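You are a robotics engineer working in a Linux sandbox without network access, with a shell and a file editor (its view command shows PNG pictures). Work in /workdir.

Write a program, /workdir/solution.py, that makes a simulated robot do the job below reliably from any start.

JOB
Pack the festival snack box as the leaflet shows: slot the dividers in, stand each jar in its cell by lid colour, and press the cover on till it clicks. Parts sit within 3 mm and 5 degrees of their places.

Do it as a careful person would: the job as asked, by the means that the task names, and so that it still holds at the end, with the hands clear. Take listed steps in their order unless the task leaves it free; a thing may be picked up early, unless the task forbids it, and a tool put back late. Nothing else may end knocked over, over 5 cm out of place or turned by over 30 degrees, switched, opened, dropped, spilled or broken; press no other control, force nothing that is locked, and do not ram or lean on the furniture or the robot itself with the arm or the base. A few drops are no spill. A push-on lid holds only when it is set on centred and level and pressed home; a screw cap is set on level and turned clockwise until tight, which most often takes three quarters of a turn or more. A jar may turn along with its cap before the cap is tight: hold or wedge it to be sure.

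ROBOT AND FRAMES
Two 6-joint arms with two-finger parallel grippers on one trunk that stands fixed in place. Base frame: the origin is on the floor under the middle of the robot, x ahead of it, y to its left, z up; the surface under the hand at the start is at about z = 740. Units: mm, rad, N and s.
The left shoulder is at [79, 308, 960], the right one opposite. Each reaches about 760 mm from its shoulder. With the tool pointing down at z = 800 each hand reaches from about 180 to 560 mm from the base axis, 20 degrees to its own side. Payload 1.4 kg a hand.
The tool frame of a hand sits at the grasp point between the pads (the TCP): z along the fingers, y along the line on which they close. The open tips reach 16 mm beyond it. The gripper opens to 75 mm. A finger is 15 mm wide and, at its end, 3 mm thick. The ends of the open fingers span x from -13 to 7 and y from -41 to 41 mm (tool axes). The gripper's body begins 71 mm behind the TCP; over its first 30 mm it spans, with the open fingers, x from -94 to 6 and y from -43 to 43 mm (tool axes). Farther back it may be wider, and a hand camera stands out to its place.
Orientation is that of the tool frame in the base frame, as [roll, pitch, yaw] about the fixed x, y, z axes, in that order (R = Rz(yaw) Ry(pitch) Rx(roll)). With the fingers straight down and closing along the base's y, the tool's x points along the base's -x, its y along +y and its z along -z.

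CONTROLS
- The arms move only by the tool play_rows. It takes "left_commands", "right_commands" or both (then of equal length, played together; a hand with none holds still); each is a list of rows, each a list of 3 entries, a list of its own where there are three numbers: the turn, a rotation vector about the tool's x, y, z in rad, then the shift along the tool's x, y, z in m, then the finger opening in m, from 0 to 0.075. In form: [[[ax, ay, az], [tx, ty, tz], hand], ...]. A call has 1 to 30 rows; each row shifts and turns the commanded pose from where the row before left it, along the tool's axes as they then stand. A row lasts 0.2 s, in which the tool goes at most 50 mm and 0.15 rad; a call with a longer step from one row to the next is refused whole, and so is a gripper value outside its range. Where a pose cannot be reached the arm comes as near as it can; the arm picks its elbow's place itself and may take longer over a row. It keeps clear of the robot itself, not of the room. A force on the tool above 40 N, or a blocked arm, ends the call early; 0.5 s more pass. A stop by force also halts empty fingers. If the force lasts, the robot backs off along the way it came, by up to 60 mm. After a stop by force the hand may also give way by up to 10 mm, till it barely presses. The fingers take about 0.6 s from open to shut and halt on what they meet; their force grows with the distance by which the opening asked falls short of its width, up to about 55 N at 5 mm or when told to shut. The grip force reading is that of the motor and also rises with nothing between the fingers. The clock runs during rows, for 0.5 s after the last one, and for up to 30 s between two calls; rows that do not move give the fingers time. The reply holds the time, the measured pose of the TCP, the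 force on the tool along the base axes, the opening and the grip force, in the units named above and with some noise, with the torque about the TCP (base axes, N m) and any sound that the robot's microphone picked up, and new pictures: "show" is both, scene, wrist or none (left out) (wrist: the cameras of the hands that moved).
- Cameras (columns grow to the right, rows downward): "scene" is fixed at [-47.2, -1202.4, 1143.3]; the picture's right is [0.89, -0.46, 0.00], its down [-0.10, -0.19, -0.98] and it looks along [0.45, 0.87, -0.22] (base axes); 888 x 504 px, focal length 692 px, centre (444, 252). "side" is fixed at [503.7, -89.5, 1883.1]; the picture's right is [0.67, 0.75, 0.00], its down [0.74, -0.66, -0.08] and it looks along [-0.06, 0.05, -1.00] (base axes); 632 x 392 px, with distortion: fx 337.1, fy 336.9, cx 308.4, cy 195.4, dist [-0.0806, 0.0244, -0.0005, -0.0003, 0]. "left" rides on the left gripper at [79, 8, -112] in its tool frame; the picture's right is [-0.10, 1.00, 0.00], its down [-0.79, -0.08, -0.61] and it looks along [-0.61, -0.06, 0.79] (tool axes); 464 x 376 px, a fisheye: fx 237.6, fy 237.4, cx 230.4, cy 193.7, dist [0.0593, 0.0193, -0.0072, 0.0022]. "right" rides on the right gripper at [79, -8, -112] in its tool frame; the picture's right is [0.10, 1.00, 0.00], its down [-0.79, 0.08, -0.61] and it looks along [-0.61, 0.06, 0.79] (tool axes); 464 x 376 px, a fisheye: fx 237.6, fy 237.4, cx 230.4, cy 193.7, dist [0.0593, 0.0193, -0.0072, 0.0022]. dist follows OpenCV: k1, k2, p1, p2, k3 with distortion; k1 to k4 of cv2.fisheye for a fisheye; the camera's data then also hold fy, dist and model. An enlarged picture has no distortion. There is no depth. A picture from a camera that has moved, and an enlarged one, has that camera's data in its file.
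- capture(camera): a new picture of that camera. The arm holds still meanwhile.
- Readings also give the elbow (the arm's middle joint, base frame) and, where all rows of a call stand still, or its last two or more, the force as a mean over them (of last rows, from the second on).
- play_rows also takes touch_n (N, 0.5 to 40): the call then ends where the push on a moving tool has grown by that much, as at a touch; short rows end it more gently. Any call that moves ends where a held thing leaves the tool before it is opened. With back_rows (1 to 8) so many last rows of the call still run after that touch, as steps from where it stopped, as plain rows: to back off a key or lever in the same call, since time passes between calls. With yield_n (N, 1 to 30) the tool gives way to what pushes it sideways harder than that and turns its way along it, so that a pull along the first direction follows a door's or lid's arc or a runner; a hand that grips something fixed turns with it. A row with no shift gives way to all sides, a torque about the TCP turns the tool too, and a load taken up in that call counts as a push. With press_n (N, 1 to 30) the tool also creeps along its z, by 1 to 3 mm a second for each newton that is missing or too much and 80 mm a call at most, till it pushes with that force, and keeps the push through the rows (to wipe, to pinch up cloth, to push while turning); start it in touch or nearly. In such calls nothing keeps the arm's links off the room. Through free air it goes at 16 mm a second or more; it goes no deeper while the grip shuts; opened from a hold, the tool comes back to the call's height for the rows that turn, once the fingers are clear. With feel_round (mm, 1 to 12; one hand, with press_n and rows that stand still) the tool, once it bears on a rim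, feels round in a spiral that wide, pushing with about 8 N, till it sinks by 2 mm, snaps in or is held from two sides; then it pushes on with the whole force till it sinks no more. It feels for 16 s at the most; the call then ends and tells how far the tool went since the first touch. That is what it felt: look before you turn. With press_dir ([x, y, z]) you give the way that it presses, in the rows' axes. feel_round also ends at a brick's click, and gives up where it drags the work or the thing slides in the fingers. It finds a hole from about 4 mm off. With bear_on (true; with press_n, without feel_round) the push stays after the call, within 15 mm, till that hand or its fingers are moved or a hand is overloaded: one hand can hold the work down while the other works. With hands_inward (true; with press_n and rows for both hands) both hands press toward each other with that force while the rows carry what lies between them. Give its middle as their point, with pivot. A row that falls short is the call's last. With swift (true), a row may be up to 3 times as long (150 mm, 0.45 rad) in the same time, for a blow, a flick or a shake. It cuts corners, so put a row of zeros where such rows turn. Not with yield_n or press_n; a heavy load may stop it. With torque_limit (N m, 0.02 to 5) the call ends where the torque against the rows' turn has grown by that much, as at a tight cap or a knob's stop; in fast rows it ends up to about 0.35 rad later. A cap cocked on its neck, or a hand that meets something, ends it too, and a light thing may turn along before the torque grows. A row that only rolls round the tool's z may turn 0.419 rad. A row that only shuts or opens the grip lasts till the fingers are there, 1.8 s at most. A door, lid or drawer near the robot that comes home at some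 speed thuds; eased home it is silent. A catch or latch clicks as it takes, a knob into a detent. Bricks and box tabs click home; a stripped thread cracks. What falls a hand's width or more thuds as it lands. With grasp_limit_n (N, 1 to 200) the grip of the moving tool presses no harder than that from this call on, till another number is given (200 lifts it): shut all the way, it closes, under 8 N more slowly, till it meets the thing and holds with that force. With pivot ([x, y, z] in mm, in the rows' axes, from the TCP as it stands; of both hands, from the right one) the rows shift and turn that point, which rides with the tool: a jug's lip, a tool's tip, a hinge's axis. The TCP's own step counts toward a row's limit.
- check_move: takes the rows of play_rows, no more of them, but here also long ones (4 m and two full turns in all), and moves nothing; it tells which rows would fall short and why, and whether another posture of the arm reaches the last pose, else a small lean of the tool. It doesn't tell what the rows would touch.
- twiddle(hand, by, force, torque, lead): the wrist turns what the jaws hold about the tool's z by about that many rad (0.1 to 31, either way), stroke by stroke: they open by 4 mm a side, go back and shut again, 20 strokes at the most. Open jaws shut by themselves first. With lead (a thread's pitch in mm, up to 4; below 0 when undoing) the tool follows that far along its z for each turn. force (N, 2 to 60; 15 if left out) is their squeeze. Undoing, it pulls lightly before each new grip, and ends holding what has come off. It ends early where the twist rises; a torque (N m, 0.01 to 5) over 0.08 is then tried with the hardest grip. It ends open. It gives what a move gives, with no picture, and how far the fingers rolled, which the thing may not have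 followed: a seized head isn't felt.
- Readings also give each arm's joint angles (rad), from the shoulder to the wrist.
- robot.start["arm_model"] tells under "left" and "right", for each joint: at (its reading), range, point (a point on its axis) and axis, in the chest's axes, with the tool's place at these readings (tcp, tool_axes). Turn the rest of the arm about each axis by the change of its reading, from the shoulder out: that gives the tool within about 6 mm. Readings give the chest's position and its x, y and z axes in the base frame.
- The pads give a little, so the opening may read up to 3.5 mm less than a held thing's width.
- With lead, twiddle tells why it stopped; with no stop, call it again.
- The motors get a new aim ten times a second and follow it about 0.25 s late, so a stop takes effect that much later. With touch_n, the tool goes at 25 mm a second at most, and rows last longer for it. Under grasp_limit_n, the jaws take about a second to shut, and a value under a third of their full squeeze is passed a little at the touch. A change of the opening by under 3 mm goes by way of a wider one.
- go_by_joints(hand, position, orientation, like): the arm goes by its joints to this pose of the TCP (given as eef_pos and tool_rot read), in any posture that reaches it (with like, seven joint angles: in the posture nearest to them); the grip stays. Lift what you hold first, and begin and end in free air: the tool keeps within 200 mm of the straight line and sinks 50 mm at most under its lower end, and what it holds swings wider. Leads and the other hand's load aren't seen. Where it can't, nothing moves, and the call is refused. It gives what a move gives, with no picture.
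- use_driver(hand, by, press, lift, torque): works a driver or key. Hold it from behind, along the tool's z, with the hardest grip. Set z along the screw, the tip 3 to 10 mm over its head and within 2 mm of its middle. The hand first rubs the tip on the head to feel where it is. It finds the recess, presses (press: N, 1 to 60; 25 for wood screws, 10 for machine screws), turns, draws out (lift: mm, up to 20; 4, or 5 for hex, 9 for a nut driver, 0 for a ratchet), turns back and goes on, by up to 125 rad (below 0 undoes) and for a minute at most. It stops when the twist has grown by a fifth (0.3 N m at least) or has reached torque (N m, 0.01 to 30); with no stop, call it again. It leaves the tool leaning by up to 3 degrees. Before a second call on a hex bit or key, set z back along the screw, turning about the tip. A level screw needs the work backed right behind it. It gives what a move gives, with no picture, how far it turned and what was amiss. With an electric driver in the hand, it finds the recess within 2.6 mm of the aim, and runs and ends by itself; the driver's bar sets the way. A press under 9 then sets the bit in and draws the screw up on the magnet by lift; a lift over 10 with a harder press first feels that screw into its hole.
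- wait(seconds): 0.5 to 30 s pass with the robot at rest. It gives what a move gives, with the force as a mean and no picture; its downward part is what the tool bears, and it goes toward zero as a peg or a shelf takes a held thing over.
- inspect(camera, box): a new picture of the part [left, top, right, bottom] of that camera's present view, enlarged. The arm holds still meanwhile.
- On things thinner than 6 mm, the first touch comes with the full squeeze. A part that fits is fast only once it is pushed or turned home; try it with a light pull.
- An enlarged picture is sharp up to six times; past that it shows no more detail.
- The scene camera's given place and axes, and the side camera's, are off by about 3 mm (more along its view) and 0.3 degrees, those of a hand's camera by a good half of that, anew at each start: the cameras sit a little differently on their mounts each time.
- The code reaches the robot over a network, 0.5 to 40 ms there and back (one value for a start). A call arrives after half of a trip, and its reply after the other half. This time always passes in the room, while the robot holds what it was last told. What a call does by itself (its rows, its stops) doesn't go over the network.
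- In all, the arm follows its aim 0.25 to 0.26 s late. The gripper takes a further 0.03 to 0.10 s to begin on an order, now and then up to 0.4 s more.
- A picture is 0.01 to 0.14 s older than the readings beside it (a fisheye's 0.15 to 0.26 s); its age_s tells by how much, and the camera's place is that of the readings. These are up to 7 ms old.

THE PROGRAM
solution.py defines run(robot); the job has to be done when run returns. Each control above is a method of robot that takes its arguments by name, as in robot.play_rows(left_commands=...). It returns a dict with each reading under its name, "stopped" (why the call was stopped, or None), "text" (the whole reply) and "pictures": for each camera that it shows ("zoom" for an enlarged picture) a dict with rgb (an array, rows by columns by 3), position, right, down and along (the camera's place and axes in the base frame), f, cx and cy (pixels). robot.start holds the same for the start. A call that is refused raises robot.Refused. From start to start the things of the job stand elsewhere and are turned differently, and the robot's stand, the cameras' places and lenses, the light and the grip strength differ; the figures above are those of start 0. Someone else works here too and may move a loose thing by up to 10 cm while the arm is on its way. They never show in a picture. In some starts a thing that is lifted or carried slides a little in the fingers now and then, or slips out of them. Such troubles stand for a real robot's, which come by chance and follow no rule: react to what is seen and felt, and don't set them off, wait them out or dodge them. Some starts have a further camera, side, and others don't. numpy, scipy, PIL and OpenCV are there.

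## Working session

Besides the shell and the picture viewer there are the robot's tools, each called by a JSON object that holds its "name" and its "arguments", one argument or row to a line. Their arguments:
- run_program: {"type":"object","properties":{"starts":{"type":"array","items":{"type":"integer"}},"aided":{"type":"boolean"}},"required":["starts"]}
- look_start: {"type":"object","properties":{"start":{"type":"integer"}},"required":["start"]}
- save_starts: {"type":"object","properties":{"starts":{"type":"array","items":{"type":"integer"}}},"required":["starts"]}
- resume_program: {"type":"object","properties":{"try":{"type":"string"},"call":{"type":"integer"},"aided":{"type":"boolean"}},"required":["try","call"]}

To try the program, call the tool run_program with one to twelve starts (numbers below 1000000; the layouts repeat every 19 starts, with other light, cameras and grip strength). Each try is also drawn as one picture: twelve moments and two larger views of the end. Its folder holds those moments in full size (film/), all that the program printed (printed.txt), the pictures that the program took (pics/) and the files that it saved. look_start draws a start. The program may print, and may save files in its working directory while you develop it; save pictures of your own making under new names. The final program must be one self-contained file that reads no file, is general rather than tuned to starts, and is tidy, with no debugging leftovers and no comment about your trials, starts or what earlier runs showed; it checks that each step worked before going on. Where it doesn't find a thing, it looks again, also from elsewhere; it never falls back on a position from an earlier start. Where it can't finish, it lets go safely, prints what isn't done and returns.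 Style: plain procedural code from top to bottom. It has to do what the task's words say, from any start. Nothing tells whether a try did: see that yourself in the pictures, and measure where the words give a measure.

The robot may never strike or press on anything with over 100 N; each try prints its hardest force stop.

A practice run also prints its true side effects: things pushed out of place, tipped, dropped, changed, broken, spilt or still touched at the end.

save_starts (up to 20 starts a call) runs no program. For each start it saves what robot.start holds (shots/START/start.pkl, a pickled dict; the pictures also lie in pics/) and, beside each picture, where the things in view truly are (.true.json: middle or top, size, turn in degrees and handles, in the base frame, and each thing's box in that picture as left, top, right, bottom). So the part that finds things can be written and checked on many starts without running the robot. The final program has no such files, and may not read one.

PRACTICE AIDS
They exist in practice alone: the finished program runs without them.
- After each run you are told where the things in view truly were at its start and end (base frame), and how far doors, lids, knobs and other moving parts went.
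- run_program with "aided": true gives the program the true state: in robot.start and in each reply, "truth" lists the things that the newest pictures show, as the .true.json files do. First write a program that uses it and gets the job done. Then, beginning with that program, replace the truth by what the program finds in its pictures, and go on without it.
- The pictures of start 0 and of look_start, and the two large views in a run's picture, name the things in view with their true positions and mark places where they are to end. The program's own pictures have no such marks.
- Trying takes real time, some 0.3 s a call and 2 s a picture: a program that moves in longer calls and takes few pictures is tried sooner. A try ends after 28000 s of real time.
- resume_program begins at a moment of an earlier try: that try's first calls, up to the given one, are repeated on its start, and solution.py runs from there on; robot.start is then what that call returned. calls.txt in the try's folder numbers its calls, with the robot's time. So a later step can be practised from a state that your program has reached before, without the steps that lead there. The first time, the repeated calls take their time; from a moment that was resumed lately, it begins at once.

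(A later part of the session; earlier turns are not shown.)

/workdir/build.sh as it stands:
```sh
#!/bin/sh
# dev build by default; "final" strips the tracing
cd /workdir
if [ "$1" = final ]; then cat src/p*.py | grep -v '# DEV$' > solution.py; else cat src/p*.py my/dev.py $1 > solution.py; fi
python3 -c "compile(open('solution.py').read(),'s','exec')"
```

```bash
cd /workdir && ./build.sh final && cp solution.py my/solution_pre034.py && sed -n 1,560p solution.py
```

```text
"""Packs the festival snack box: dividers, jars by lid colour, cover.

The hand cameras measure the parts by fitting their outlines. One Kalman filter holds the places of all
parts together with the errors of both arms' readings. Units are mm, rad and N.
"""
import contextlib
import itertools

import cv2
import numpy as np
from scipy.linalg import block_diag
from scipy.ndimage import correlate1d
from scipy.spatial import ConvexHull
from scipy.spatial.transform import Rotation

HANDS = ('left', 'right')
SIDE = {'left': 1.0, 'right': -1.0}
OTHER = {'left': 'right', 'right': 'left'}


# ---------------------------------------------------------------- frames

def rot(v):
    return cv2.Rodrigues(np.array(v, float))[0]


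def rotvec(R):
    return Rotation.from_matrix(R).as_rotvec()


def frame(R, p):
    T = np.eye(4)
    T[:3, :3], T[:3, 3] = R, p
    return T


def inv(T):
    return frame(T[:3, :3].T, -T[:3, :3].T @ T[:3, 3])


def shift(x=0.0, y=0.0, z=0.0, yaw=0.0):
    return frame(rot([0, 0, yaw]), [x, y, z])


def rolled(angle):
    return frame(rot([angle, 0, 0]), 0)


def apply(T, P):
    return np.asarray(P, float) @ T[:3, :3].T + T[:3, 3]


def twist(v):
    return frame(rot(v[3:]), v[:3])


def untwist(T):
    return np.r_[T[:3, 3], rotvec(T[:3, :3])]


def adjoint(T):
    """Carries a small shift and turn from the frame T into the frame in which T is given."""
    x, y, z = T[:3, 3]
    A = np.zeros((6, 6))
    A[:3, :3] = A[3:, 3:] = T[:3, :3]
    A[:3, 3:] = np.array([[0, -z, y], [z, 0, -x], [-y, x, 0]]) @ T[:3, :3]
    return A


def yaw_of(T):
    return np.arctan2(T[1, 0], T[0, 0])


def length(v, axis=None):
    return np.linalg.norm(v, axis=axis)


# ---------------------------------------------------------------- the arms' kinematics

SHOULDER = {hand: np.array([60.0, 300.0 * SIDE[hand], 960.0]) for hand in HANDS}
LINKS = np.array([[0, 0, 0], [20, 0, 0], [0, 0, 264], [245, 0, 60], [0, 0, -74], [0, 0, 0]], float)
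AXES = np.array([[0, 0, 1], [0, 1, 0], [0, 1, 0], [0, 1, 0], [1, 0, 0], [0, 0, 1]], float)
TOOL_DOWN = np.diag([-1.0, 1.0, -1.0])
FLANGE = frame(TOOL_DOWN, [-44, 0, -166.3])
PAD = np.array([0.0, 0.0, 8.0])       # the point between the pads that is put on a part, in the tool's frame
LONGEST_SPAN = 513.5
JOINT_RANGE = np.radians([[-100, -60, -60, -82, -80, -112], [100, 100, 65, -7, 80, 112]])


def tool_axes(heading, tilt=0.0, lean=0.0):
    """heading: the way from the camera to the fingers; tilt: fingers swung that way; lean: swung to its left."""
    return rot([0, 0, heading]) @ rot([lean, 0, 0]) @ rot([0, -tilt, 0]) @ TOOL_DOWN


def link_frames(hand, q):
    frames = [frame(np.eye(3), SHOULDER[hand])]
    for link, axis, angle in zip(LINKS, AXES, q):
        frames.append(frames[-1] @ frame(rot(axis * angle), link))
    return np.array(frames[1:] + [frames[-1] @ FLANGE])


def forward(hand, q):
    return link_frames(hand, q)[-1]


def inverse(hand, T):
    """The joint angles for a tool pose. A pose out of reach is drawn in toward the shoulder."""
    wrist = (T @ inv(FLANGE))[:3, 3] - SHOULDER[hand]
    swing = np.arctan2(wrist[1], wrist[0])
    M = rot([0, 0, -swing]) @ T[:3, :3] @ TOOL_DOWN
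    pitch, lean, roll = np.arctan2(M[0, 2], M[2, 2]), -np.arcsin(M[1, 2]), np.arctan2(M[1, 0], M[1, 1])
    out = length(wrist[:2]) - LINKS[1, 0] - LINKS[4, 2] * np.sin(pitch)
    up = wrist[2] - LINKS[4, 2] * np.cos(pitch)
    out = min(out, np.sqrt(max(LONGEST_SPAN ** 2 - up ** 2, 0)))
    span, upper, fore = np.hypot(out, up), length(LINKS[2]), length(LINKS[3])
    at_shoulder = np.arccos(np.clip((upper ** 2 + span ** 2 - fore ** 2) / (2 * upper * span), -1, 1))
    at_wrist = np.arccos(np.clip((fore ** 2 + span ** 2 - upper ** 2) / (2 * fore * span), -1, 1))
    shoulder = np.pi / 2 - np.arctan2(up, out) - at_shoulder
    forearm = at_wrist - np.arctan2(up, out) + np.arctan2(LINKS[3, 2], LINKS[3, 0])
    return np.array([swing, shoulder, forearm - shoulder, pitch - forearm, lean, roll])


def jacobian(hand, q, point=(0, 0, 0)):
    """Shift of a point of the tool and turn of the tool, in base axes, for each joint."""
    frames = link_frames(hand, q)
    axes = np.einsum('nij,nj->ni', frames[:6, :3, :3], AXES)
    return np.c_[np.cross(axes, apply(frames[-1], point) - frames[:6, :3, 3]), axes].T


def weight_torques(hand, q):
    """Rough torques of the arm's own weight on its joints, in N m."""
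    frames = link_frames(hand, q)
    centres = np.vstack([frames[2:5, :3, 3], apply(frames[5], [0, 0, -70])])
    weights = np.outer([15, 10, 5, 7], [0, 0, -0.001])
    return np.array([np.cross(centres - T[:3, 3], weights)[max(j - 2, 0):].sum(0) @ T[:3, :3] @ AXES[j]
                     for j, T in enumerate(frames[:6])])


def band(hand, q):
    """The joints stick until the command leads them by this much."""
    return np.radians([0.48, 0.38 + 0.11 * weight_torques(hand, q)[1], 1.03, 0.9, 0.78, 0.83])


def read_joints(reply, hand):
    """The joint angles of a reply, counted as above, and refined by the finer reading of the tool's place."""
    q = np.delete(np.array(reply[hand + '_joint angles'], float), 2) - np.array([0, 0, 1, 1, 1, 0]) * np.pi / 2
    q *= [-SIDE[hand], 1, 1, 1, SIDE[hand], SIDE[hand]]
    J = jacobian(hand, q)[:3]
    return q + J.T @ np.linalg.solve(J @ J.T + np.eye(3) * 140.0 ** 2, reply[hand + '_eef_pos'] - forward(hand, q)[:3, 3])


# ---------------------------------------------------------------- the parts of the kit

BOARD = 752.0                 # height given to the surface under the box; the arms are calibrated against it
BOX = (89.5, 118.6, 33.0)     # half depth, half width, height
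FLOOR = 4.0
PITCH = 58.0
CELLS = PITCH * np.array([(x, y) for x in (1, 0, -1) for y in (1.5, 0.5, -0.5, -1.5)])
JAR = (22.0, 52.0)            # radius, height
HALF_LENGTH = {'long': 115.5, 'short': 86.5}
DIVIDER_HEIGHT = 28.0
COVER = (93.8, 123.3, 37.0)
COVER_SEAT = 27.0             # height of the cover's lower edge on the closed box
KNOB_TOP = 64.0
COLOURS = ('red', 'green', 'yellow', 'blue')
WEIGHT = dict(long=0.2, short=0.15, cover=1.9, **dict.fromkeys(COLOURS, 0.45))

# Usual, lowest and highest tint (log R/G, log G/B) of each material.
PAINT = {
    'board':  ((0.03, 0.12), (-0.2, -0.2), (0.3, 0.5)),
    'ivory':  ((0.05, 0.2), (-0.15, -0.15), (0.3, 0.8)),
    'bright': ((0.05, 0.15), (-0.15, -0.15), (0.3, 0.7)),
    'maroon': ((0.95, 0.15), (0.35, -0.4), (2.6, 1.2)),
    'gold':   ((0.25, 1.0), (-0.05, 0.17), (0.55, 2.5)),
    'orange': ((0.7, 1.0), (0.3, 0.3), (1.2, 2.5)),
    'amber':  ((0.7, 1.0), (0.22, 0.3), (1.2, 2.5)),
    'red':    ((1.2, 0.0), (0.25, -0.4), (2.8, 0.5)),
    'green':  ((-0.9, 0.55), (-2.8, 0.05), (-0.15, 1.6)),
    'blue':   ((-0.6, -0.8), (-2.0, -2.0), (0.0, -0.15)),
    'yellow': ((0.2, 1.4), (-0.05, 0.35), (0.5, 3.0)),
    'brown':  ((0.3, 0.35), (-0.3, -0.3), (1.0, 1.5)),
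    'hand':   ((0.05, 0.05), (-0.3, -0.3), (0.5, 0.8)),
}
PAINT_NUMBER = {paint: number for number, paint in enumerate(PAINT)}
LIT = [PAINT_NUMBER['bright'], PAINT_NUMBER['amber']]      # the dividers' top faces, which catch the light
LIDS = [PAINT_NUMBER[colour] for colour in COLOURS]        # in glare they pale, but outshine the inside of the box
USUAL, LOWEST, HIGHEST = np.array(list(PAINT.values())).transpose(1, 0, 2)


def solid(points, paint, traced=True, spacing=4.0):
    """A convex piece. Its marks lie along its edges: place, direction and the normals of the two faces."""
    points = np.array(points, float)
    hull = ConvexHull(points)
    normals, marks = hull.equations[:, :3], []
    for i, neighbours in enumerate(hull.neighbors if traced else []):
        for k, j in enumerate(neighbours):
            if i < j and normals[i] @ normals[j] < 0.9999:
                a, b = points[np.delete(hull.simplices[i], k)]
                count = int(length(b - a) / spacing + 0.7)
                marks += [np.r_[a + (n + 0.5) / count * (b - a), (b - a) / length(b - a), normals[i], normals[j]]
                          for n in range(count)]
    planes = hull.equations[np.unique(hull.equations.round(4) + 0.0, axis=0, return_index=True)[1]]
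    return dict(points=points, planes=planes, paint=PAINT_NUMBER[paint], marks=np.reshape(marks, (-1, 12)),
                middle=points.mean(0), radius=length(points - points.mean(0), 1).max())


def swollen(piece, margin):
    return dict(piece, planes=piece['planes'] - [0, 0, 0, margin])


def corners(xs, ys, zs):
    return np.array(list(itertools.product(xs, ys, zs)), float)


def rings(*sizes):
    turn = np.arange(32) * np.pi / 16
    return np.vstack([np.c_[r * np.cos(turn), r * np.sin(turn), np.full(32, z)] for r, z in sizes])


def box_shape(x=BOX[0], y=BOX[1], top=BOX[2], wall=2.5, rib=4.85, deep=5.5, floor=FLOOR):
    shape = [solid(corners((-x, x), (-y, y), (0, floor)), 'gold', False)]
    for s in (-1, 1):
        shape += [solid(corners((s * x, s * (x - wall)), (-y, y), (floor, top)), 'maroon'),
                  solid(corners((-x, x), (s * y, s * (y - wall)), (floor, top)), 'maroon'),
                  solid(corners((s * x, s * (x + 10)), (-62, 62), (0, 6.5)), 'hand', False),
                  solid(corners((-54, 54), (s * y, s * (y + 10)), (0, 6.5)), 'hand', False)]
        for side in (-1, 1):
            cut = [(side * u, z) for u, z in ((1.8, floor), (rib, floor), (rib, top), (4.2, top), (1.8, top - 4))]
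            shape += [solid([(s * (x - wall - d), at + u, z) for u, z in cut for d in (0, deep)], 'gold')
                      for at in (-PITCH, 0, PITCH)]
            shape += [solid([(at + u, s * (y - wall - d), z) for u, z in cut for d in (0, deep)], 'gold')
                      for at in (-PITCH / 2, PITCH / 2)]
    return shape


def jar_shape(colour, radius=JAR[0], neck=39.2, top=JAR[1], bevel=1.5, flat=20.0):
    return [solid(rings((radius, neck), (radius, top - bevel), (flat, top)), colour),
            solid(rings((20.5, 0), (20.5, neck)), 'brown', False)]


def plate(cut, paint):
    return solid([(x, y, z) for x, z in cut for y in (-1.5, 1.5)], paint)


def long_shape(end=HALF_LENGTH['long'], top=DIVIDER_HEIGHT, mouth=3.8, bevel=2.5):
    shape = [plate([(s * x, z) for s in (-1, 1) for x, z in ((end - bevel, 0), (end, bevel), (end, 14))], 'ivory')]
    for a, b in itertools.pairwise((-2 * end, -PITCH, 0, PITCH, 2 * end)):
        cut = [(np.clip(x, -end, end), z) for u, z in ((1.8, 14), (1.8, top - 2.5), (mouth, top - 0.1), (mouth, top))
               for x in (a + u, b - u)]
        shape += [plate(cut[:6], 'ivory'), plate(cut[4:], 'bright')]
    return shape


def short_shape(end=HALF_LENGTH['short'], top=DIVIDER_HEIGHT, bevel=2.5, notch=2.0):
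    shape = [plate([(x, z) for x in (-end, end) for z in (top - 0.1, top)], 'amber'),
             plate([(x, z) for x in (-end, end) for z in (14, top - 0.1)], 'orange'),
             plate([(s * (PITCH / 2 - notch), z) for s in (-1, 1) for z in (0, 14)], 'orange')]
    cut = ((PITCH / 2 + notch, 14), (PITCH / 2 + notch, 0), (end - bevel, 0), (end, bevel), (end, 14))
    return shape + [plate([(s * x, z) for x, z in cut], 'orange') for s in (-1, 1)]


def flat_shape(shape, lit, rim):
    """A divider that lies on its side catches the light with its broad face."""
    plates = [piece['points'] for piece in shape if piece['paint'] not in LIT]
    return ([solid(points * [1, 0.03, 1] + [0, y, 0], lit) for points in plates for y in (-1.5, 1.5)]
            + [solid(points, rim, False) for points in plates])


def cover_shape(x=COVER[0], y=COVER[1], roof=COVER[2], top=KNOB_TOP, wall=3.2, band=4.4, head=14.9, stem=9.0, thick=9.6):
    shape = [solid(rings((stem, top - thick - 4), (head, top - thick), (head, top - 1.5), (head - 1.5, top)), 'gold', spacing=3),
             solid(rings((stem, roof + 4), (stem, top - thick - 4)), 'gold'),
             solid(rings((14, roof), (stem, roof + 4)), 'gold')]
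    for s in (-1, 1):
        shape += [solid(corners((s * x, s * (x - wall)), (-y, y), (0, band)), 'gold'),
                  solid(corners((-x, x), (s * y, s * (y - wall)), (0, band)), 'gold'),
                  solid(corners((s * (x - wall), s * (x - 6)), (-58, 58), (8, 9)), 'gold')]
    return shape


def hand_shape(gap):
    """What a hand hides in the pictures, with a margin."""
    shape = [solid(corners((-94, 8), (-58, 58), (-110, -68)), 'hand', False),
             solid(corners((-84, -4), (-40, 40), (-270, -110)), 'hand', False)]
    for s in (-1, 1):
        tip = corners((-5, 8), (s * (gap / 2 - 2), s * (gap / 2 + 5)), (18,))
        root = corners((-70, 8), (s * (gap / 2 - 1), s * (gap / 2 + 32)), (-70,))
        shape.append(solid(np.vstack([tip, root]), 'hand', False))
    return shape


SHAPES = dict(box=box_shape(), long=long_shape(), short=short_shape(), cover=cover_shape(),
              **{colour: jar_shape(colour) for colour in COLOURS})
SHAPES['flat long'] = flat_shape(SHAPES['long'], 'bright', 'board')
SHAPES['flat short'] = flat_shape(SHAPES['short'], 'amber', 'orange')
# The block that each kind fills, the corners of its underside, and the pieces of it that a hand must keep off.
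BLOCK = {kind: solid(corners((-x, x), (-y, y), (0, z)), 'board', False) for kind, (x, y, z) in dict(
    box=BOX, cover=COVER, **{kind: (end, 1.5, DIVIDER_HEIGHT) for kind, end in HALF_LENGTH.items()}).items()}
BLOCK.update(dict.fromkeys(COLOURS, solid(rings((JAR[0], 0), JAR)[::2], 'board', False)))
FEET = {kind: block['points'][block['points'][:, 2] == 0] for kind, block in BLOCK.items()}
BULK = {kind: [block] for kind, block in BLOCK.items()}
BULK.update(cover=[BLOCK['cover'], SHAPES['cover'][0]],
            box=[swollen(piece, 1.5) for piece in SHAPES['box'] if piece['paint'] == PAINT_NUMBER['maroon']])


def shape_of(kind, T):
    return SHAPES['flat ' + kind if kind in HALF_LENGTH and T[2, 2] < 0.7 else kind]


# ---------------------------------------------------------------- fitting a shape to a picture

def project(pic, P):
    return P[..., :2] / np.maximum(P[..., 2:], 1e-3) * pic['f'] + pic['centre']


def in_picture(pic, uv, margin=4):
    return np.all((uv > margin) & (uv < np.array(pic['rgb'].shape[1::-1]) - 1 - margin), -1)


def sample(image, uv):
    uv = np.clip(uv, -1e4, 1e4).astype(np.float32)
    return cv2.remap(image, uv[..., 0], uv[..., 1], cv2.INTER_LINEAR, borderMode=cv2.BORDER_REPLICATE)


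def tint(rgb):
    return -np.diff(np.log(rgb + 8.0))


def likeness(tints, paint):
    odd = np.maximum(np.maximum(LOWEST[paint] - tints, tints - HIGHEST[paint]), 0).sum(-1)
    return np.exp(-(odd / 0.15) ** 2)


def cast(pic, scene, uv):
    """The paint and the number of the solid that each pixel sees. scene: (pose in the camera's frame, shape) pairs."""
    rays = np.c_[(uv - pic['centre']) / pic['f'], np.ones(len(uv))]
    unit = rays / length(rays, 1)[:, None]
    depth, paint, owner = np.full(len(uv), 1e6), np.zeros(len(uv), int), np.full(len(uv), -1)
    for number, (T, piece) in enumerate((T, piece) for T, shape in scene for piece in shape):
        middle = apply(T, piece['middle'])
        near = np.flatnonzero((unit @ middle) ** 2 > middle @ middle - piece['radius'] ** 2)
        if len(near):
            normals = piece['planes'][:, :3] @ T[:3, :3].T
            slope = rays[near] @ normals.T + 1e-12
            meet = (normals @ T[:3, 3] - piece['planes'][:, 3]) / slope
            enter = np.where(slope < 0, meet, -1e9).max(1)
            hit = (enter > 0) & (enter < np.where(slope > 0, meet, 1e9).min(1)) & (enter < depth[near])
            depth[near[hit]], paint[near[hit]], owner[near[hit]] = enter[hit], piece['paint'], number
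    return paint, owner


def outline(pic, T, shape, others):
    """The visible marks on a shape's outline: places, pixels, outward normals, and the paints inside and outside."""
    marks = np.vstack([np.c_[piece['marks'], np.full(len(piece['marks']), i)] for i, piece in enumerate(shape)])
    view = marks[:, :3] - inv(T)[:3, 3]
    P = apply(T, marks[:, :3])
    uv = project(pic, P)
    keep = (np.sum(view * marks[:, 6:9], 1) * np.sum(view * marks[:, 9:12], 1) < 0) & (P[:, 2] > 20) & in_picture(pic, uv)
    marks, view, uv = marks[keep], view[keep], uv[keep]
    across = np.cross(view, marks[:, 3:6])
    across *= np.sign(np.sum(across * (marks[:, 6:9] + marks[:, 9:12]), 1))[:, None]
    normal = (across @ T[:3, :3].T)[:, :2]
    normal /= length(normal, 1)[:, None] + 1e-9
    seen = cast(pic, [(T, shape)] + others, np.vstack([uv + k * normal for k in (-1.6, -0.2, 0.5, 2.5)]))
    paint, owner = (a.reshape(4, len(uv)) for a in seen)
    keep = ((owner[1] == marks[:, 12]) & (paint[0] == paint[1]) & (paint[1] != paint[2]) & (paint[2] == paint[3])
            & (paint[2] != PAINT_NUMBER['hand']))
    return marks[keep, :3], uv[keep], normal[keep], paint[1, keep], paint[2, keep]


def edge_scores(pic, uv, normal, inner, outer, reach):
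    """How well each place along the normals looks like the step from the inner paint to the outer, and where it lies."""
    steps = np.arange(-reach - 3, reach + 4)
    line = uv[:, None] + steps[:, None] * normal[:, None]
    along = normal[:, None, ::-1] * [1, -1]
    rgb = np.mean([sample(pic['rgb'], line + k * along) for k in (-1.5, -0.5, 0.5, 1.5)], 0)
    inside, outside = (rgb[:, 1:-5] + rgb[:, 2:-4]) / 2, (rgb[:, 4:-2] + rgb[:, 5:-1]) / 2
    way = (USUAL[inner] - USUAL[outer]) * [1, 0.6]
    step = np.sum((tint(inside) - tint(outside)) * (way / (length(way, 1)[:, None] + 1e-9))[:, None], 2)
    brighter = np.log((inside.sum(2) + 24) / (outside.sum(2) + 24))
    alike, lit = length(way, 1)[:, None] < 0.1, np.isin(inner, LIT)[:, None]
    step = np.where(lit, np.maximum(step * ~alike, brighter), np.where(alike, np.abs(brighter), step))
    step = np.where((np.isin(inner, LIDS) & (outer != PAINT_NUMBER['board']))[:, None], np.maximum(step, 0.15 * brighter), step)
    score = (np.tanh(np.maximum(step - 0.04, 0) / 0.2) * likeness(tint(inside), inner[:, None])
             * (0.6 + 0.4 * likeness(tint(outside), outer[:, None])))
    slope = correlate1d(length(rgb[:, 2:] - rgb[:, :-2], 2), [0.2, 0.6, 0.2], axis=1)
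    before, here, after = slope[:, 1:-3], slope[:, 2:-2], slope[:, 3:-1]
    peak = (here >= before) & (here > after)
    return score * peak, steps[3:-3] + peak * 0.5 * (before - after) / np.minimum(before - 2 * here + after, -1e-6)


def best_match(score, J, z, scale):
    """A search by a shrinking cloud of guesses for the change of z that puts most marks on an edge."""
    rng = np.random.default_rng(0)
    score, J = score[::len(J) // 250 + 1], J[::len(J) // 250 + 1]
    cloud = rng.normal(size=(1500, len(z))) * 1.3 * scale
    for blur in np.geomspace(max(0.35 * np.median(length(J, 1)) * scale, 1.2), 1.0, 6):
        width = int(2 * blur) + 1
        padded = np.pad(score, ((0, 0), (width + 1, width + 1)))
        soft = np.max([np.roll(padded, k, 1) * np.exp(-0.5 * (k / blur) ** 2) for k in range(-width, width + 1)], 0)
        at = np.clip(np.rint(cloud @ J.T).astype(int) + soft.shape[1] // 2, 0, soft.shape[1] - 1)
        merit = soft[np.arange(len(J)), at].mean(1) - 0.004 * np.sum((z + cloud) ** 2, 1)
        best = cloud[np.argsort(-merit)[:60]]
        pick = rng.integers(60, size=(3, 900))
        cloud = np.vstack([best, best[pick[0] // 3] + 0.5 * (best[pick[1]] - best[pick[2]])])
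    return best[0]


def fit(views, shape, spread):
    """Moves a shape onto its outline in one or more views, by z times the columns of spread (one sigma each).

    A view is a picture, the shape's pose in the camera's frame, and the other things in that frame.
    Gives z, the information on it, the visible marks, and which of them lie on an edge.
    """
    unit = np.eye(spread.shape[1])
    z = np.zeros(len(unit))
    for scale in (1.0, 0.3, 0, 0):
        outlines = [(pic, T, *outline(pic, T @ twist(spread @ z), shape, others)) for pic, T, others in views]
        marks = np.vstack([traced[2] for traced in outlines])
        if len(marks) < 8:
            return dict(z=z, info=0 * unit, marks=marks, good=np.zeros(len(marks), bool))
        nudges = [twist(spread @ (z + 0.01 * e)) for e in unit]
        J = np.hstack([[np.sum((project(pic, apply(T @ nudge, X)) - uv) * normal, 1) / 0.01 for nudge in nudges]
                       for pic, T, X, uv, normal, _, _ in outlines]).T
        sway = np.percentile(length(J, 1), 70) * scale
        score, exact = np.hstack([edge_scores(pic, *traced, int(np.clip(3 * sway + 3, 6, 90)))
                                  for pic, _, X, *traced in outlines if len(X)])
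        dz = best_match(score, J, z, scale) if sway > 0.8 else 0 * z
        rows, noise = np.arange(len(J)), 0.5 ** 2 * max(1.0, len(J) / 25)
        for slack in (3.0, 2.0, 1.5, 1.2, 1.0):
            miss = exact - (J @ dz)[:, None]
            k = np.argmax(score * np.exp(-0.5 * (miss / (1.5 * slack)) ** 2), 1)
            weight = score[rows, k] / (1 + (miss[rows, k] / slack) ** 2) ** 2
            info = J.T @ (J * weight[:, None]) / noise
            dz = np.linalg.solve(info + unit, J.T @ (weight * exact[rows, k]) / noise - z)
        z = z + dz
    good = (score[rows, k] > 0.2) & (np.abs(exact[rows, k] - J @ dz) < 1.5)
    return dict(z=z, info=info, marks=marks, good=good)


def share_of(found, kind, whole=False):
    """The share of the marks that lie on an edge.

    A divider looks alike all along, so no quarter of it may be amiss. To be seen whole it must show them all, and its notches.
    """
    good, (x, _, z) = found['good'], found['marks'].T
    share = good.sum() / max(len(good), 1)
    if kind not in HALF_LENGTH:
        return share
    groups = [good[np.digitize(x / HALF_LENGTH[kind], [-0.5, 0, 0.5]) == quarter] for quarter in range(4)]
    if whole:
        upright_edges = good[np.abs(z[:, None] - [0, DIVIDER_HEIGHT / 2, DIVIDER_HEIGHT]).min(1) > 0.5]
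        return min(share, *(1.5 * group.sum() / max(len(group), 15) for group in groups + [upright_edges]))
    return min(share, *(1.7 * (group.sum() + 3) / (len(group) + 3) for group in groups))


# ---------------------------------------------------------------- what is known: the Kalman filter

# A joint's true angle differs from its reading by terms that go with: nothing, the load, the angle, the lead, chance.
JOINT_TERMS = np.radians([[0] * 6, [0] * 6, [0] * 6, [-0.21, -0.12, -0.08, -0.1, -0.16, -0.1], [0] * 6]).ravel()
JOINT_SIGMA = np.radians([[1.7] * 6, [0, 0.1, 0.1, 0.6, 0.6, 0], [0.4] * 6, [0.06] * 6, [0.15] * 6]).ravel()
SLIDE = [3.0, 0.3, 3.0, 0.01, 0.05, 0.01]


def camera_frame(shot):
    return frame(Rotation.from_matrix(np.c_[shot['right'], shot['down'], shot['along']]).as_matrix(), shot['position'])


def new_world(robot):
    w = dict(robot=robot, arm={}, value={}, at={}, parent={}, P=np.zeros((0, 0)),
             wanted={}, kind={}, fumbled=[], lost_at={}, packed={}, fixtures=[], area=np.zeros((0, 3)), heard='')
    for hand in HANDS:
        q = read_joints(robot.start, hand)
        lens = inv(forward(hand, q)) @ camera_frame(robot.start['pictures'][hand])
        w['arm'][hand] = dict(q=q, command=forward(hand, q), lead=np.zeros(6), gap=75.0, width=75.0, lens=lens, holds=None,
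                              weight=0.0)
        set_state(w, hand + ' shoulder', shift(*SHOULDER[hand]), [4, 4, 10, 0.004, 0.004, 0.004])
        set_state(w, hand + ' joints', JOINT_TERMS.copy(), JOINT_SIGMA)
        set_state(w, hand + ' camera', lens, [1.8, 1.8, 2.2, 0.004, 0.004, 0.004], hand)
    return w


def set_state(w, name, value, sigma, parent=None, H=None):
    """Gives an entry a new value with this uncertainty, beside what it takes over from other entries through H."""
    if name not in w['at']:
        w['at'][name] = slice(len(w['P']), len(w['P']) + len(sigma))
        w['P'] = np.pad(w['P'], (0, len(sigma)))
    at, P = w['at'][name], w['P']
    H = np.zeros((len(sigma), len(P))) if H is None else np.pad(H, ((0, 0), (0, len(P) - H.shape[1])))
    shared = H @ P
    P[at], P[:, at] = shared, shared.T
    P[at, at] = shared @ H.T
    w['value'][name], w['parent'][name] = value, parent
    loosen(w, name, sigma)


def loosen(w, name, sigma):
    """Adds uncertainty to an entry: in its own axes, or for a held part in those of the tool, about the pads."""
    spread = np.diag(sigma)
    if name in w['kind'] and w['parent'][name]:
        spread = adjoint(inv(w['value'][name]) @ shift(*PAD)) @ spread
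    w['P'][w['at'][name], w['at'][name]] += spread @ spread.T


def own_sigma(T, sigma):
    """An uncertainty along a part, across it and up, turned into the part's own axes."""
    R = (shift(yaw=-yaw_of(T)) @ T)[:3, :3]
    return np.sqrt(np.square(sigma) @ block_diag(R, R) ** 2)


def set_resting(w, name, T, sigma):
    set_state(w, name, T, own_sigma(T, sigma))


def joint_terms(hand, q, lead):
    factors = (np.ones(6), weight_torques(hand, q) - [0, 10, 6, 0, 0, 0], q, np.clip(lead / band(hand, q), -1, 1), np.ones(6))
    return np.hstack([np.diag(factor) for factor in factors])


def locate(w, name):
    """The pose of a hand, a camera or a part, and how it moves, in its own axes, with the filter's entries."""
    if name is None:
        return np.eye(4), np.zeros((6, len(w['P'])))
    if name in HANDS:
        terms = joint_terms(name, w['arm'][name]['q'], w['arm'][name]['lead'])
        q = w['arm'][name]['q'] + terms @ w['value'][name + ' joints']
        parent, at, own = name + ' shoulder', w['at'][name + ' joints'], shift(*-SHOULDER[name]) @ forward(name, q)
        moves = block_diag(own[:3, :3].T, own[:3, :3].T) @ jacobian(name, q) @ terms
    else:
        parent, at, own, moves = w['parent'][name], w['at'][name], w['value'][name], np.eye(6)
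    T, H = locate(w, parent)
    H = adjoint(inv(own)) @ H
    H[:, at] += moves
    return T @ own, H


def pose(w, name):
    return locate(w, name)[0]


def relate(w, seen_from, name):
    (A, HA), (B, HB) = locate(w, seen_from), locate(w, name)
    return inv(A) @ B, HB - adjoint(inv(B) @ A) @ HA


def place_of(w, name):
    return inv(pose(w, 'box')) @ pose(w, name)


def correct(w, H, spread, z, info):
    """Takes in a measurement: what H describes was found at spread @ z, where spread @ spread.T was its covariance."""
    gain = w['P'] @ H.T @ np.linalg.inv(spread).T
    unit = np.eye(len(z))
    P = w['P'] - gain @ (unit - np.linalg.inv(unit + info)) @ gain.T
    w['P'] = (P + P.T) / 2
    change = gain @ z
    for name, value in w['value'].items():
        step = change[w['at'][name]]
        w['value'][name] = value @ twist(step) if value.ndim == 2 else value + step
```

```bash
cd /workdir && sed -n 560,1000p solution.py
```

```text
def note_joints(w, hand, q, lead):
    """Takes in a new posture; the chance term of the joints' errors fades with the way gone."""
    arm = w['arm'][hand]
    kept = np.exp(-0.03 - length(q - arm['q']) / 0.6)
    at = slice(w['at'][hand + ' joints'].stop - 6, w['at'][hand + ' joints'].stop)
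    w['value'][hand + ' joints'][-6:] *= kept
    w['P'][at] *= kept
    w['P'][:, at] *= kept
    w['P'][at, at] += np.diag(JOINT_SIGMA[-6:] ** 2) * (1 - kept ** 2)
    arm.update(q=q, lead=lead)


def scene_of(w, pic, without=None):
    """All known parts and both hands in the camera's frame."""
    to_camera = inv(pose(w, pic['camera']) @ pic['turn'])
    parts = [(pose(w, name), kind) for name, kind in w['kind'].items() if name != without]
    return ([(to_camera @ T, shape_of(kind, T)) for T, kind in parts]
            + [(to_camera @ pose(w, hand), pic['hands'][hand]) for hand in HANDS])


def measure(w, pic, name, least=None, count=10, surprise=6.0):
    """Looks for a part near its known place. Where enough of its outline is there, the filter takes that in."""
    kind, (T, H) = w['kind'][name], relate(w, pic['camera'], name)
    blur = np.diag([0.15, 0.15, 0.15, 0.001, 0.001, 0.001]) ** 2
    spread = np.linalg.cholesky(H @ w['P'] @ H.T + blur)
    found = fit([(pic, inv(pic['turn']) @ T, scene_of(w, pic, name))], shape_of(kind, pose(w, name)), spread)
    share, least = share_of(found, kind, least is not None), least or (0.6 if kind in COLOURS else 0.45)
    seen = share >= least and found['good'].sum() >= count and length(found['z']) < surprise
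    if seen:
        correct(w, H, spread, found['z'], found['info'])
        pic['seen'].add(name)
    elif kind in COLOURS and not w['parent'][name] and len(found['good']) >= 25 and share < 0.35 and length(T[:3, 3]) < 400:
        pic['gone'].add(name)
    return seen


def measure_all(w, pic):
    """Measures every known part, the box first. A held part that is not where it was may have slid in the fingers."""
    eye = pose(w, pic['camera'])[:3, 3]
    for name in sorted(w['kind'], key=lambda name: (name != 'box', length(pose(w, name)[:3, 3] - eye))):
        if not w['parent'][name]:
            measure(w, pic, name)
        elif not measure(w, pic, name, surprise=3.5):
            loosen(w, name, SLIDE)
            measure(w, pic, name)


def picture_of(w, hand, shot):
    arm = w['arm'][hand]
    return dict(rgb=shot['rgb'].astype(np.float32), f=shot['f'], centre=np.array([shot['cx'], shot['cy']]) - 0.5,
                camera=hand + ' camera', turn=inv(forward(hand, arm['q']) @ arm['lens']) @ camera_frame(shot),
                hands={h: hand_shape(w['arm'][h]['width']) for h in HANDS}, seen=set(), gone=set())


def forget(w, name, offset=0.0):
    w['lost_at'][name] = np.r_[pose(w, name)[:2, 3] + offset, BOARD]
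    del w['kind'][name]


def look(w, hand, toward=None, half=150):
    """Takes a picture with a hand's camera, measures the known parts in it and looks for the missing ones."""
    whole = w['robot'].start['pictures'][hand]
    middle = np.array([whole['cx'], 0])
    if toward is not None:
        ray = apply(inv(pose(w, hand + ' camera')), toward)
        middle = [whole['cx'], whole['cy']] + whole['f'] * np.arccos(ray[2] / length(ray)) * ray[:2] / (length(ray[:2]) + 1e-9)
    u, v = np.clip(middle, half, np.array(whole['rgb'].shape[1::-1]) - half).astype(int).tolist()
    reply = w['robot'].inspect(camera=hand, box=[u - half, v - half, u + half, v + half])
    pic = picture_of(w, hand, reply['pictures']['zoom'])
    measure_all(w, pic)
    for name in sorted(pic['gone'] - set(w['packed'])) if toward is None else ():
        forget(w, name)
    pic['eye'] = pose(w, pic['camera']) @ pic['turn']
    discover(w, pic)
    pic['scene'] = scene_of(w, pic)
    return pic


# ---------------------------------------------------------------- moving

SAG = np.radians([0, -0.25, -0.05, -0.17, 0, 0])
DRAG = 0.88                   # share of the band by which a moving joint trails
STIFFNESS = np.array([80, 80, 80, 10, 10, 10]) * 1000.0
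CRUISE = BOARD + 145
STRETCHED = -0.75             # beyond this elbow angle the hand comes down on an arc, not plumb
OVERRUN = 100.0               # how far a travelling hand goes on before a stop takes effect
FINGER = np.array([(x, y, 16 - h) for h in (0, 8, 16, 24, 32, 42, 53, 64, 76)
                   for x, thick in ((-2 - 0.75 * h, 0.35), (2.5 - 0.4 * h, 0.35), (7, 0.1)) for y in (0, 3.5 + thick * h)])
GRIPPER_BODY = np.vstack([corners(range(-94, 7, 10), (-48, -16, 16, 48), (-71,)),
                          corners((-94, -44, 6), (-58, -20, 20, 58), (-105, -135, -165))])
CAMERA_BODY = corners((-16, 0, 16), (-16, 16), (-16, 0, 16))


class Slipped(Exception):
    """The part has left the fingers."""


def joints_for(w, hand, T, rough=False):
    """The joint readings at which the tool truly is at T."""
    true = inverse(hand, shift(*SHOULDER[hand]) @ inv(w['value'][hand + ' shoulder']) @ T)
    errors = w['value'][hand + ' joints']
    return true - (errors[:6] if rough else joint_terms(hand, true - errors[:6], np.zeros(6)) @ errors)


def note_reply(w, hand, reply):
    arm = w['arm'][hand]
    q = read_joints(reply, hand)
    note_joints(w, hand, q, inverse(hand, arm['command']) - SAG - q)
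    arm.update(width=reply[hand + '_width'], force=np.array(reply[hand + '_force']))
    w['heard'] += str(reply.get('heard', ''))


def reset_commands(w):
    """After a stop the commanded poses are not known; this sets them to where the tools are."""
    for hand, arm in w['arm'].items():
        arm['command'] = forward(hand, arm['q'])
        try:
            note_reply(w, hand, w['robot'].go_by_joints(
                hand=hand, position=arm['command'][:3, 3].tolist(),
                orientation=Rotation.from_matrix(arm['command'][:3, :3]).as_euler('xyz').tolist()))
        except w['robot'].Refused:
            pass


def play(w, hand, aims):
    """Commands these joint angles in turn, and lets the arm come to rest. False if the robot stopped short."""
    arm, start, steps, done = w['arm'][hand], pose(w, hand), [], True
    for aim in aims:
        goal = forward(hand, aim + SAG + arm['weight'] * jacobian(hand, aim, PAD)[2] / STIFFNESS)
        way = untwist(inv(arm['command']) @ goal)
        for left in range(int(max(length(way[:3]) / 48, length(way[3:]) / 0.145)) + 1, 0, -1):
            steps.append((untwist(inv(arm['command']) @ goal) / left / [1000, 1000, 1000, 1, 1, 1]).round(4))
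            arm['command'] = arm['command'] @ frame(rot(steps[-1][3:]), steps[-1][:3] * 1000)
    rows = [[step[3:].tolist(), step[:3].tolist(), arm['gap'] / 1000] for step in steps + [np.zeros(6)] * 3]
    while rows and done:
        reply = w['robot'].play_rows(**{hand + '_commands': rows[:30]})
        note_reply(w, hand, reply)
        rows, done = rows[30:], not reply['stopped'] and 'out of reach' not in reply['text']
    if not done:
        reset_commands(w)
    if arm['holds'] and arm['width'] < 0.3 * arm['grip']['width']:
        way_back = (start - pose(w, hand))[:2, 3]
        forget(w, arm['holds'], way_back * min(1, OVERRUN / (length(way_back) + 1)))
        arm.update(holds=None, weight=0.0)
        raise Slipped
    return done


def set_gap(w, hand, gap):
    w['arm'][hand]['gap'] = gap
    play(w, hand, [])


def eased(rows):
    """Shares of a way, one a row, that start and end gently; at top speed the way would take so many rows."""
    share = np.linspace(0, 1, int(1.5 * rows) + 4)[1:, None]
    return share ** 2 * (3 - 2 * share)


def leg(w, hand, start, goal, speed, straight=True):
    """Joint angles, one set a row, that take the tool from start to goal. speed: mm a row at the most."""
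    way = untwist(inv(start) @ goal)
    share = eased(max(length(way[:3]) / speed, length(way[3:]) / 0.13))
    if straight:
        return [joints_for(w, hand, start @ twist(way * s)) for s in share]
    return list(joints_for(w, hand, start) * (1 - share) + joints_for(w, hand, goal) * share)


def follow(w, hand, path, wiggle=0.0):
    """Takes the joints along a path, each led by what its friction takes. A wiggle of the wrist helps a part to slide in."""
    arm, aims = w['arm'][hand], []
    lead = arm['lead'] - arm['weight'] * jacobian(hand, arm['q'], PAD)[2] / STIFFNESS
    sense = np.clip(lead / band(hand, arm['q']) / DRAG, -1, 1)
    wiggle = np.broadcast_to(wiggle, len(path))
    for row, (last, q) in enumerate(itertools.pairwise([joints_for(w, hand, pose(w, hand))] + path)):
        sense = np.clip(sense + (q - last) / 0.0015, -1, 1)
        if wiggle[row]:
            sense[3:] = np.minimum(wiggle[row], [9, 9, 1.4]) * (-1) ** ((row + np.arange(3)) // 2) * (row < len(path) - 1)
        aims.append(q + sense * DRAG * (band(hand, q) - w['value'][hand + ' joints'][18:24]))
    return play(w, hand, aims)


def move(w, hand, goal, speed=15.0, wiggle=0.0):
    return follow(w, hand, leg(w, hand, pose(w, hand), goal, speed), wiggle)


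def misfit(T, goal, points):
    """How far the points lie from where they would be at the goal: sideways, and in height."""
    miss = apply(T, points) - apply(goal, points)
    return length(miss[:, :2], 1).max(), np.abs(miss[:, 2]).max()


def settle(w, hand, goal, points, within):
    """Brings these points of the tool to the goal. A fading to and fro of the command frees the wrist from its friction."""
    bias = np.zeros(6)
    for _ in range(5):
        here = pose(w, hand)
        sideways, height = misfit(here, goal, points)
        if sideways < within and height < 3.5:
            return True
        q, far = joints_for(w, hand, here), sideways > 6 or height > 3.5
        weights = np.r_[np.tile([1, 1, 1 if far else 0.2], len(points)) / np.sqrt(len(points)), [80 if far else 20] * 3]
        J = weights[:, None] * np.vstack([jacobian(hand, q, point)[:3] for point in points] + [jacobian(hand, q)[3:]])
        miss = weights * np.r_[(apply(goal, points) - apply(here, points)).ravel(), rotvec(goal[:3, :3] @ here[:3, :3].T)]
        if far:
            step = np.linalg.solve(J.T @ J + np.diag([1, 1, 12.0 ** 2, 1, 1, 1]), J.T @ miss)
            follow(w, hand, list(q + step * eased(min(max(sideways, height) / 3, 10))))
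            continue
        free = np.array([1, 0, 0, 1, 1, 1])
        for least in ([2, 0, 0, 0, 0, 0], 0.3, 0):
            step = np.linalg.lstsq(J * free, miss, rcond=1e-6)[0]
            free = free * (np.abs(step) * length(J, 0) >= least)
        swings = np.r_[np.repeat(np.linspace(1.4, 0.7, 6) * (-1) ** np.arange(6), 2), 0]
        play(w, hand, [q + step + (swing * band(hand, q) - bias) * free for swing in swings])
        bias += 0.4 * (joints_for(w, hand, pose(w, hand)) - q - step) * free
    return False


def hand_points(w, hand, gap):
    """Points on the fingers, the gripper's body and the camera, in the tool's frame."""
    finger = FINGER + [0, gap / 2, 0]
    return np.vstack([finger, finger * [1, -1, 1], GRIPPER_BODY, CAMERA_BODY + w['arm'][hand]['lens'][:3, 3]])


def obstacles(w, without=None):
    """The planes that bound each thing standing about. A divider in its rack topples at a touch, so it gets a margin."""
    things = list(w['fixtures'])
    for name, kind in w['kind'].items():
        if name != without and w['parent'][name] is None:
            T = w['value'][name]
            racked = kind in HALF_LENGTH and name not in w['packed'] and T[2, 2] > 0.9
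            things += [piece['planes'] @ np.diag([1, 0.2 if racked else 1, 1, 1]) @ inv(T) for piece in BULK[kind]]
    return [planes / length(planes[:, :3], 1)[:, None] for planes in things]


def clearance(points, things):
    if not things:
        return np.inf
    planes = np.vstack(things)
    firsts = np.cumsum([0] + [len(thing) for thing in things[:-1]])
    return np.maximum.reduceat(points @ planes[:, :3].T + planes[:, 3], firsts, axis=1).min()


def raised(T, height):
    return shift(z=max(height - T[2, 3], 0)) @ T


def backed(tool, distance):
    """The tool drawn back upward, in the plane between its fingers."""
    up = [0, 0, 1] - tool[2, 1] * tool[:3, 1]
    return shift(*up * distance / length(up)) @ tool


def rest_pose(hand):
    return frame(tool_axes(0.9 * SIDE[hand]), SHOULDER[hand] + [130, 200 * SIDE[hand], 20])


def off_the_stop(w, hand, T):
    """The pose, pitched about its middle as far as the end stop of the wrist asks."""
    for _ in range(4):
        q = joints_for(w, hand, T)
        T = frame(rot(rot([0, 0, q[0]]) @ [0, min(JOINT_RANGE[1, 3] - q[3], 0) / 2, 0]) @ T[:3, :3], T[:3, 3])
    return T


def travel_height(w, hand, start, end):
    """The height at which the hand and its load pass over everything, however they swing on the way."""
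    points, held = hand_points(w, hand, 75), w['arm'][hand]['holds']
    if held:
        points = np.vstack([points, apply(w['value'][held], BLOCK[w['kind'][held]]['points'])])
    postures = np.linspace(inverse(hand, raised(start, CRUISE)), inverse(hand, raised(end, CRUISE)), 12)
    return CRUISE + max(BOARD + KNOB_TOP + 8 - min(apply(forward(hand, q), points)[:, 2].min() for q in postures), 0)


def travel(w, hand, goal):
    """Takes the hand to the goal over the top of everything."""
    for _ in range(3):
        here = pose(w, hand)
        if length((here - goal)[:2, 3]) < 10 and length(untwist(inv(here) @ goal)[3:]) < 0.2:
            return move(w, hand, goal, 25)
        height = travel_height(w, hand, here, goal)
        start, end = (off_the_stop(w, hand, raised(T, height)) for T in (here, goal))
        swing, _, elbow = joints_for(w, hand, goal)[:3]
        if elbow < STRETCHED:
            end = shift(*rot([0, 0, swing]) @ [-0.25 * (end - goal)[2, 3], 0, 0]) @ end
        path = leg(w, hand, here, start, 35) if here[2, 3] < height - 5 else []
        path += leg(w, hand, start, end, 42, straight=False)
        path += leg(w, hand, end, goal, 25, elbow > STRETCHED) if goal[2, 3] < height else []
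        if follow(w, hand, path):
            return True
    return False


def park(w, hand):
    if length((pose(w, hand) - rest_pose(hand))[:3, 3]) > 40:
        travel(w, hand, rest_pose(hand))


def strain(w, hand, T):
    """How awkward a pose is for the arm; infinite out of reach."""
    q = joints_for(w, hand, T, rough=True)
    if np.any(q < JOINT_RANGE[0]) or np.any(q > JOINT_RANGE[1]):
        return np.inf
    return (max(-0.6 - q[2], 0) / 0.3) ** 2 + (max(-0.82 - q[2], 0) / 0.06) ** 2 + q[4] ** 2 + 0.1 * q[5] ** 2


def view_pose(w, hand, point, distance, turn, tilt, things):
    """The steepest pose from which the hand's camera sees the point past the fingers, or None."""
    heading = np.arctan2(*(point - SHOULDER[hand])[1::-1]) + turn
    for tilt in np.arange(tilt, 0.95, 0.05):
        R = tool_axes(heading, tilt)
        T = frame(R, point - R @ (w['arm'][hand]['lens'][:3, 3] + distance * np.array([-0.31, 0, 0.95])))
        T = raised(T, BOARD + 110)
        if strain(w, hand, T) < 1.5 and clearance(apply(T, hand_points(w, hand, 75)), things) > 25:
            return T
    return None


def view(w, hand, point, distance, turn=0.0, tilt=0.0):
    """Goes and looks at a point. Gives the picture, or None if the hand has no view of it."""
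    goal = view_pose(w, hand, np.array(point), distance, turn, tilt, obstacles(w))
    if goal is None:
        return None
    park(w, OTHER[hand])
    w['arm'][hand]['gap'] = 75.0
    travel(w, hand, goal)
    return look(w, hand)


def watch(w, hand, point):
    """Brings the other hand's camera to where it sees this hand's work from the side. False if there is no such place."""
    helper, held = OTHER[hand], w['arm'][hand]['holds']
    busy = [(hand, piece) for piece in hand_shape(75)] + ([(held, BLOCK[w['kind'][held]])] if held else [])
    things = obstacles(w) + [swollen(piece, 45)['planes'] @ inv(pose(w, name)) for name, piece in busy]
    for distance in (380, 430, 480, 540):
        goal = view_pose(w, helper, point, distance, 0, 0.65, things)
        if goal is not None:
            w['arm'][helper]['gap'] = 75.0
            if length((pose(w, helper) - goal)[:3, 3]) > 20:
                travel(w, helper, goal)
            return True
    return False


# ---------------------------------------------------------------- finding the parts

VIEWS = ((0, 0), (0.7, 0.3), (-0.7, 0.3))      # turn and tilt of the hand
ROUND_THE_BOX = [(x, y, 0) for x, y in ((-90, -230), (-90, -370), (70, -350), (70, -210), (-160, 1), (-140, 270), (0, 270),
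                                        (0, 0), (-60, 430), (0, -500))]
GRID = 2.0
GRID_X, GRID_Y = np.arange(150, 870, GRID), np.arange(-700, 800, GRID)
# Seen from above, each kind is a patch: its height, its half sizes, and the step in which its turn is tried.
PATCH = dict(box=(15, 84, 113, 0.1), cover=(2, 92, 122, 0.035), long=(28, 115, 1.5, 0.025), short=(16, 86, 5, 0.06),
             **{'flat long': (14, 109, 7, 0.04), 'flat short': (14, 84, 11, 0.06)}, **dict.fromkeys(COLOURS, (49, 21, 21, np.pi)))

# What it takes to believe in a part: the uncertainty of its patch, the share and count of marks on edges, the distance.
PROOF = dict(dict.fromkeys(COLOURS, ([3, 3, 0, 0, 0, 0], 0.8, 24, 450)),
             box=([15, 15, 0, 0, 0, 0.08], 0.5, 150, 800), cover=([4, 4, 0, 0, 0, 0.03], 0.45, 150, 480),
             long=([2, 2, 0, 0, 0, 0.02], 0.6, 65, 450), short=([6, 4, 0, 0, 0, 0.04], 0.6, 60, 450))
FALLEN_PROOF = dict(dict.fromkeys(COLOURS, (0.68, 30)), cover=(0.47, 220), long=(0.71, 120), short=(0.62, 90))


def evidence(pic, kind):
    """How much each pixel looks like a part of this kind."""
    rgb = cv2.GaussianBlur(pic['rgb'], (0, 0), 0.8)
    tints = tint(rgb)
    if kind == 'flat long':
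        uneven = cv2.morphologyEx(np.log(rgb.min(2) + 8), cv2.MORPH_GRADIENT, np.ones((5, 5)))
        return (1 - np.tanh(np.maximum(uneven - 0.03, 0) / 0.1)) * likeness(tints, PAINT_NUMBER['bright'])
    if kind in ('long', 'cover'):
        level = np.log(rgb.min(2) + 8) if kind == 'long' else np.ascontiguousarray(tints[..., 1])
        ridge = np.tanh(cv2.morphologyEx(level, cv2.MORPH_TOPHAT, np.ones((11, 11))) / 0.2)
        return ridge * likeness(tints, PAINT_NUMBER['bright' if kind == 'long' else 'gold'])
    paint = PAINT_NUMBER[kind if kind in COLOURS else 'gold' if kind == 'box' else 'orange']
    return likeness(tints, paint) * np.clip(tints @ USUAL[paint] / (USUAL[paint] @ USUAL[paint]) / 0.6, 0, 1)


def stencil(kind, yaw):
    """Weights that reward evidence on the kind's patch and punish it just around."""
    _, half_x, half_y, _ = PATCH[kind]
    size = int(np.hypot(half_x, half_y) / GRID) + 6
    x, y = np.mgrid[-size:size + 1, -size:size + 1] * GRID
    beyond = np.maximum(np.abs(x * np.cos(yaw) + y * np.sin(yaw)) - half_x, np.abs(y * np.cos(yaw) - x * np.sin(yaw)) - half_y)
    if kind in COLOURS:
        beyond = np.hypot(x, y) - half_x
    if kind == 'cover':
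        beyond = np.abs(beyond) - 2.5
    on, around = beyond < 0.5, (beyond > 4) & (beyond < 10)
    return (on / on.sum() - 0.8 * around / around.sum()).astype(np.float32)


def candidates(pics, kind, height):
    """Where the pictures may show this kind's patch at this height: the match and the patch's pose, the best first."""
    _, half_x, half_y, step = PATCH[kind]
    ground = np.stack(np.meshgrid(GRID_X, GRID_Y, [BOARD + height], indexing='ij'), -1)[:, :, 0]
    pixels = [(pic, project(pic, apply(inv(pic['eye']), ground))) for pic in pics]
    chart = np.mean([sample(evidence(pic, kind).astype(np.float32), uv) * in_picture(pic, uv) for pic, uv in pixels], 0)
    best, best_yaw = np.full(chart.shape, -1.0), np.zeros(chart.shape)
    for yaw in np.arange(-np.pi / 2, np.pi / 2, step):
        match = cv2.filter2D(chart, -1, stencil(kind, yaw), borderType=cv2.BORDER_CONSTANT)
        best_yaw[match > best] = yaw
        best = np.maximum(best, match)
    found = []
    while best.max() > 0.2 / len(pics) and len(found) < 8:
        at = np.unravel_index(best.argmax(), best.shape)
        found.append((best[at], shift(*ground[at], best_yaw[at])))
        near = np.abs(apply(inv(found[-1][1]), ground))
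        best[(near[..., 0] < 1.5 * half_x) & (near[..., 1] < half_y + 12)] = -1
    return found


def by_notches(pic, T):
    """Shifts a long divider onto the three notches in its top edge. None if they are not there."""
    x, y = np.arange(-135, 136), np.arange(-7, 7.5, 0.5)
    strip = np.stack(np.meshgrid(x, y, [DIVIDER_HEIGHT]), -1)[:, :, 0]
    uv = project(pic, apply(inv(pic['eye']) @ T, strip))
    level = cv2.blur(np.log(sample(pic['rgb'], uv).min(2) + 8), (3, 3))
    depth = cv2.dilate(np.minimum(np.roll(level, 7, 1), np.roll(level, -7, 1)) - level, np.ones((7, 1)))
    weakest = np.min([np.roll(depth, k * int(PITCH), 1) for k in (-1, 0, 1)], 0) * (np.abs(x) < 25)
    row, column = np.unravel_index(cv2.blur(weakest, (1, 7)).argmax(), weakest.shape)
    return T @ shift(x[column], y[row]) if weakest[row, column] > 0.08 and in_picture(pic, uv).all() else None


def over_box(w, point):
    return np.all(np.abs(apply(inv(pose(w, 'box')), point)[:2]) < BOX[:2])


def overlaps(w, kind, T):
    """Whether a part at T would stand in a known one."""
    shares = np.arange(0, 0.95 if kind in HALF_LENGTH else 0.65, 0.1)
    core = apply(T, np.vstack([FEET[kind] * share + [0, 0, 10] for share in shares]))
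    return any(clearance(core, [BLOCK[other]['planes'] @ inv(pose(w, name))]) < 5 for name, other in w['kind'].items())


def missing(w, kind=None):
    return [name for name in w['wanted'] if name not in w['kind'] and kind in (None, w['wanted'][name])]


def discover(w, pic):
    """Looks in a picture for missing parts that stand on the board. It takes more views to find a lost divider or cover."""
```

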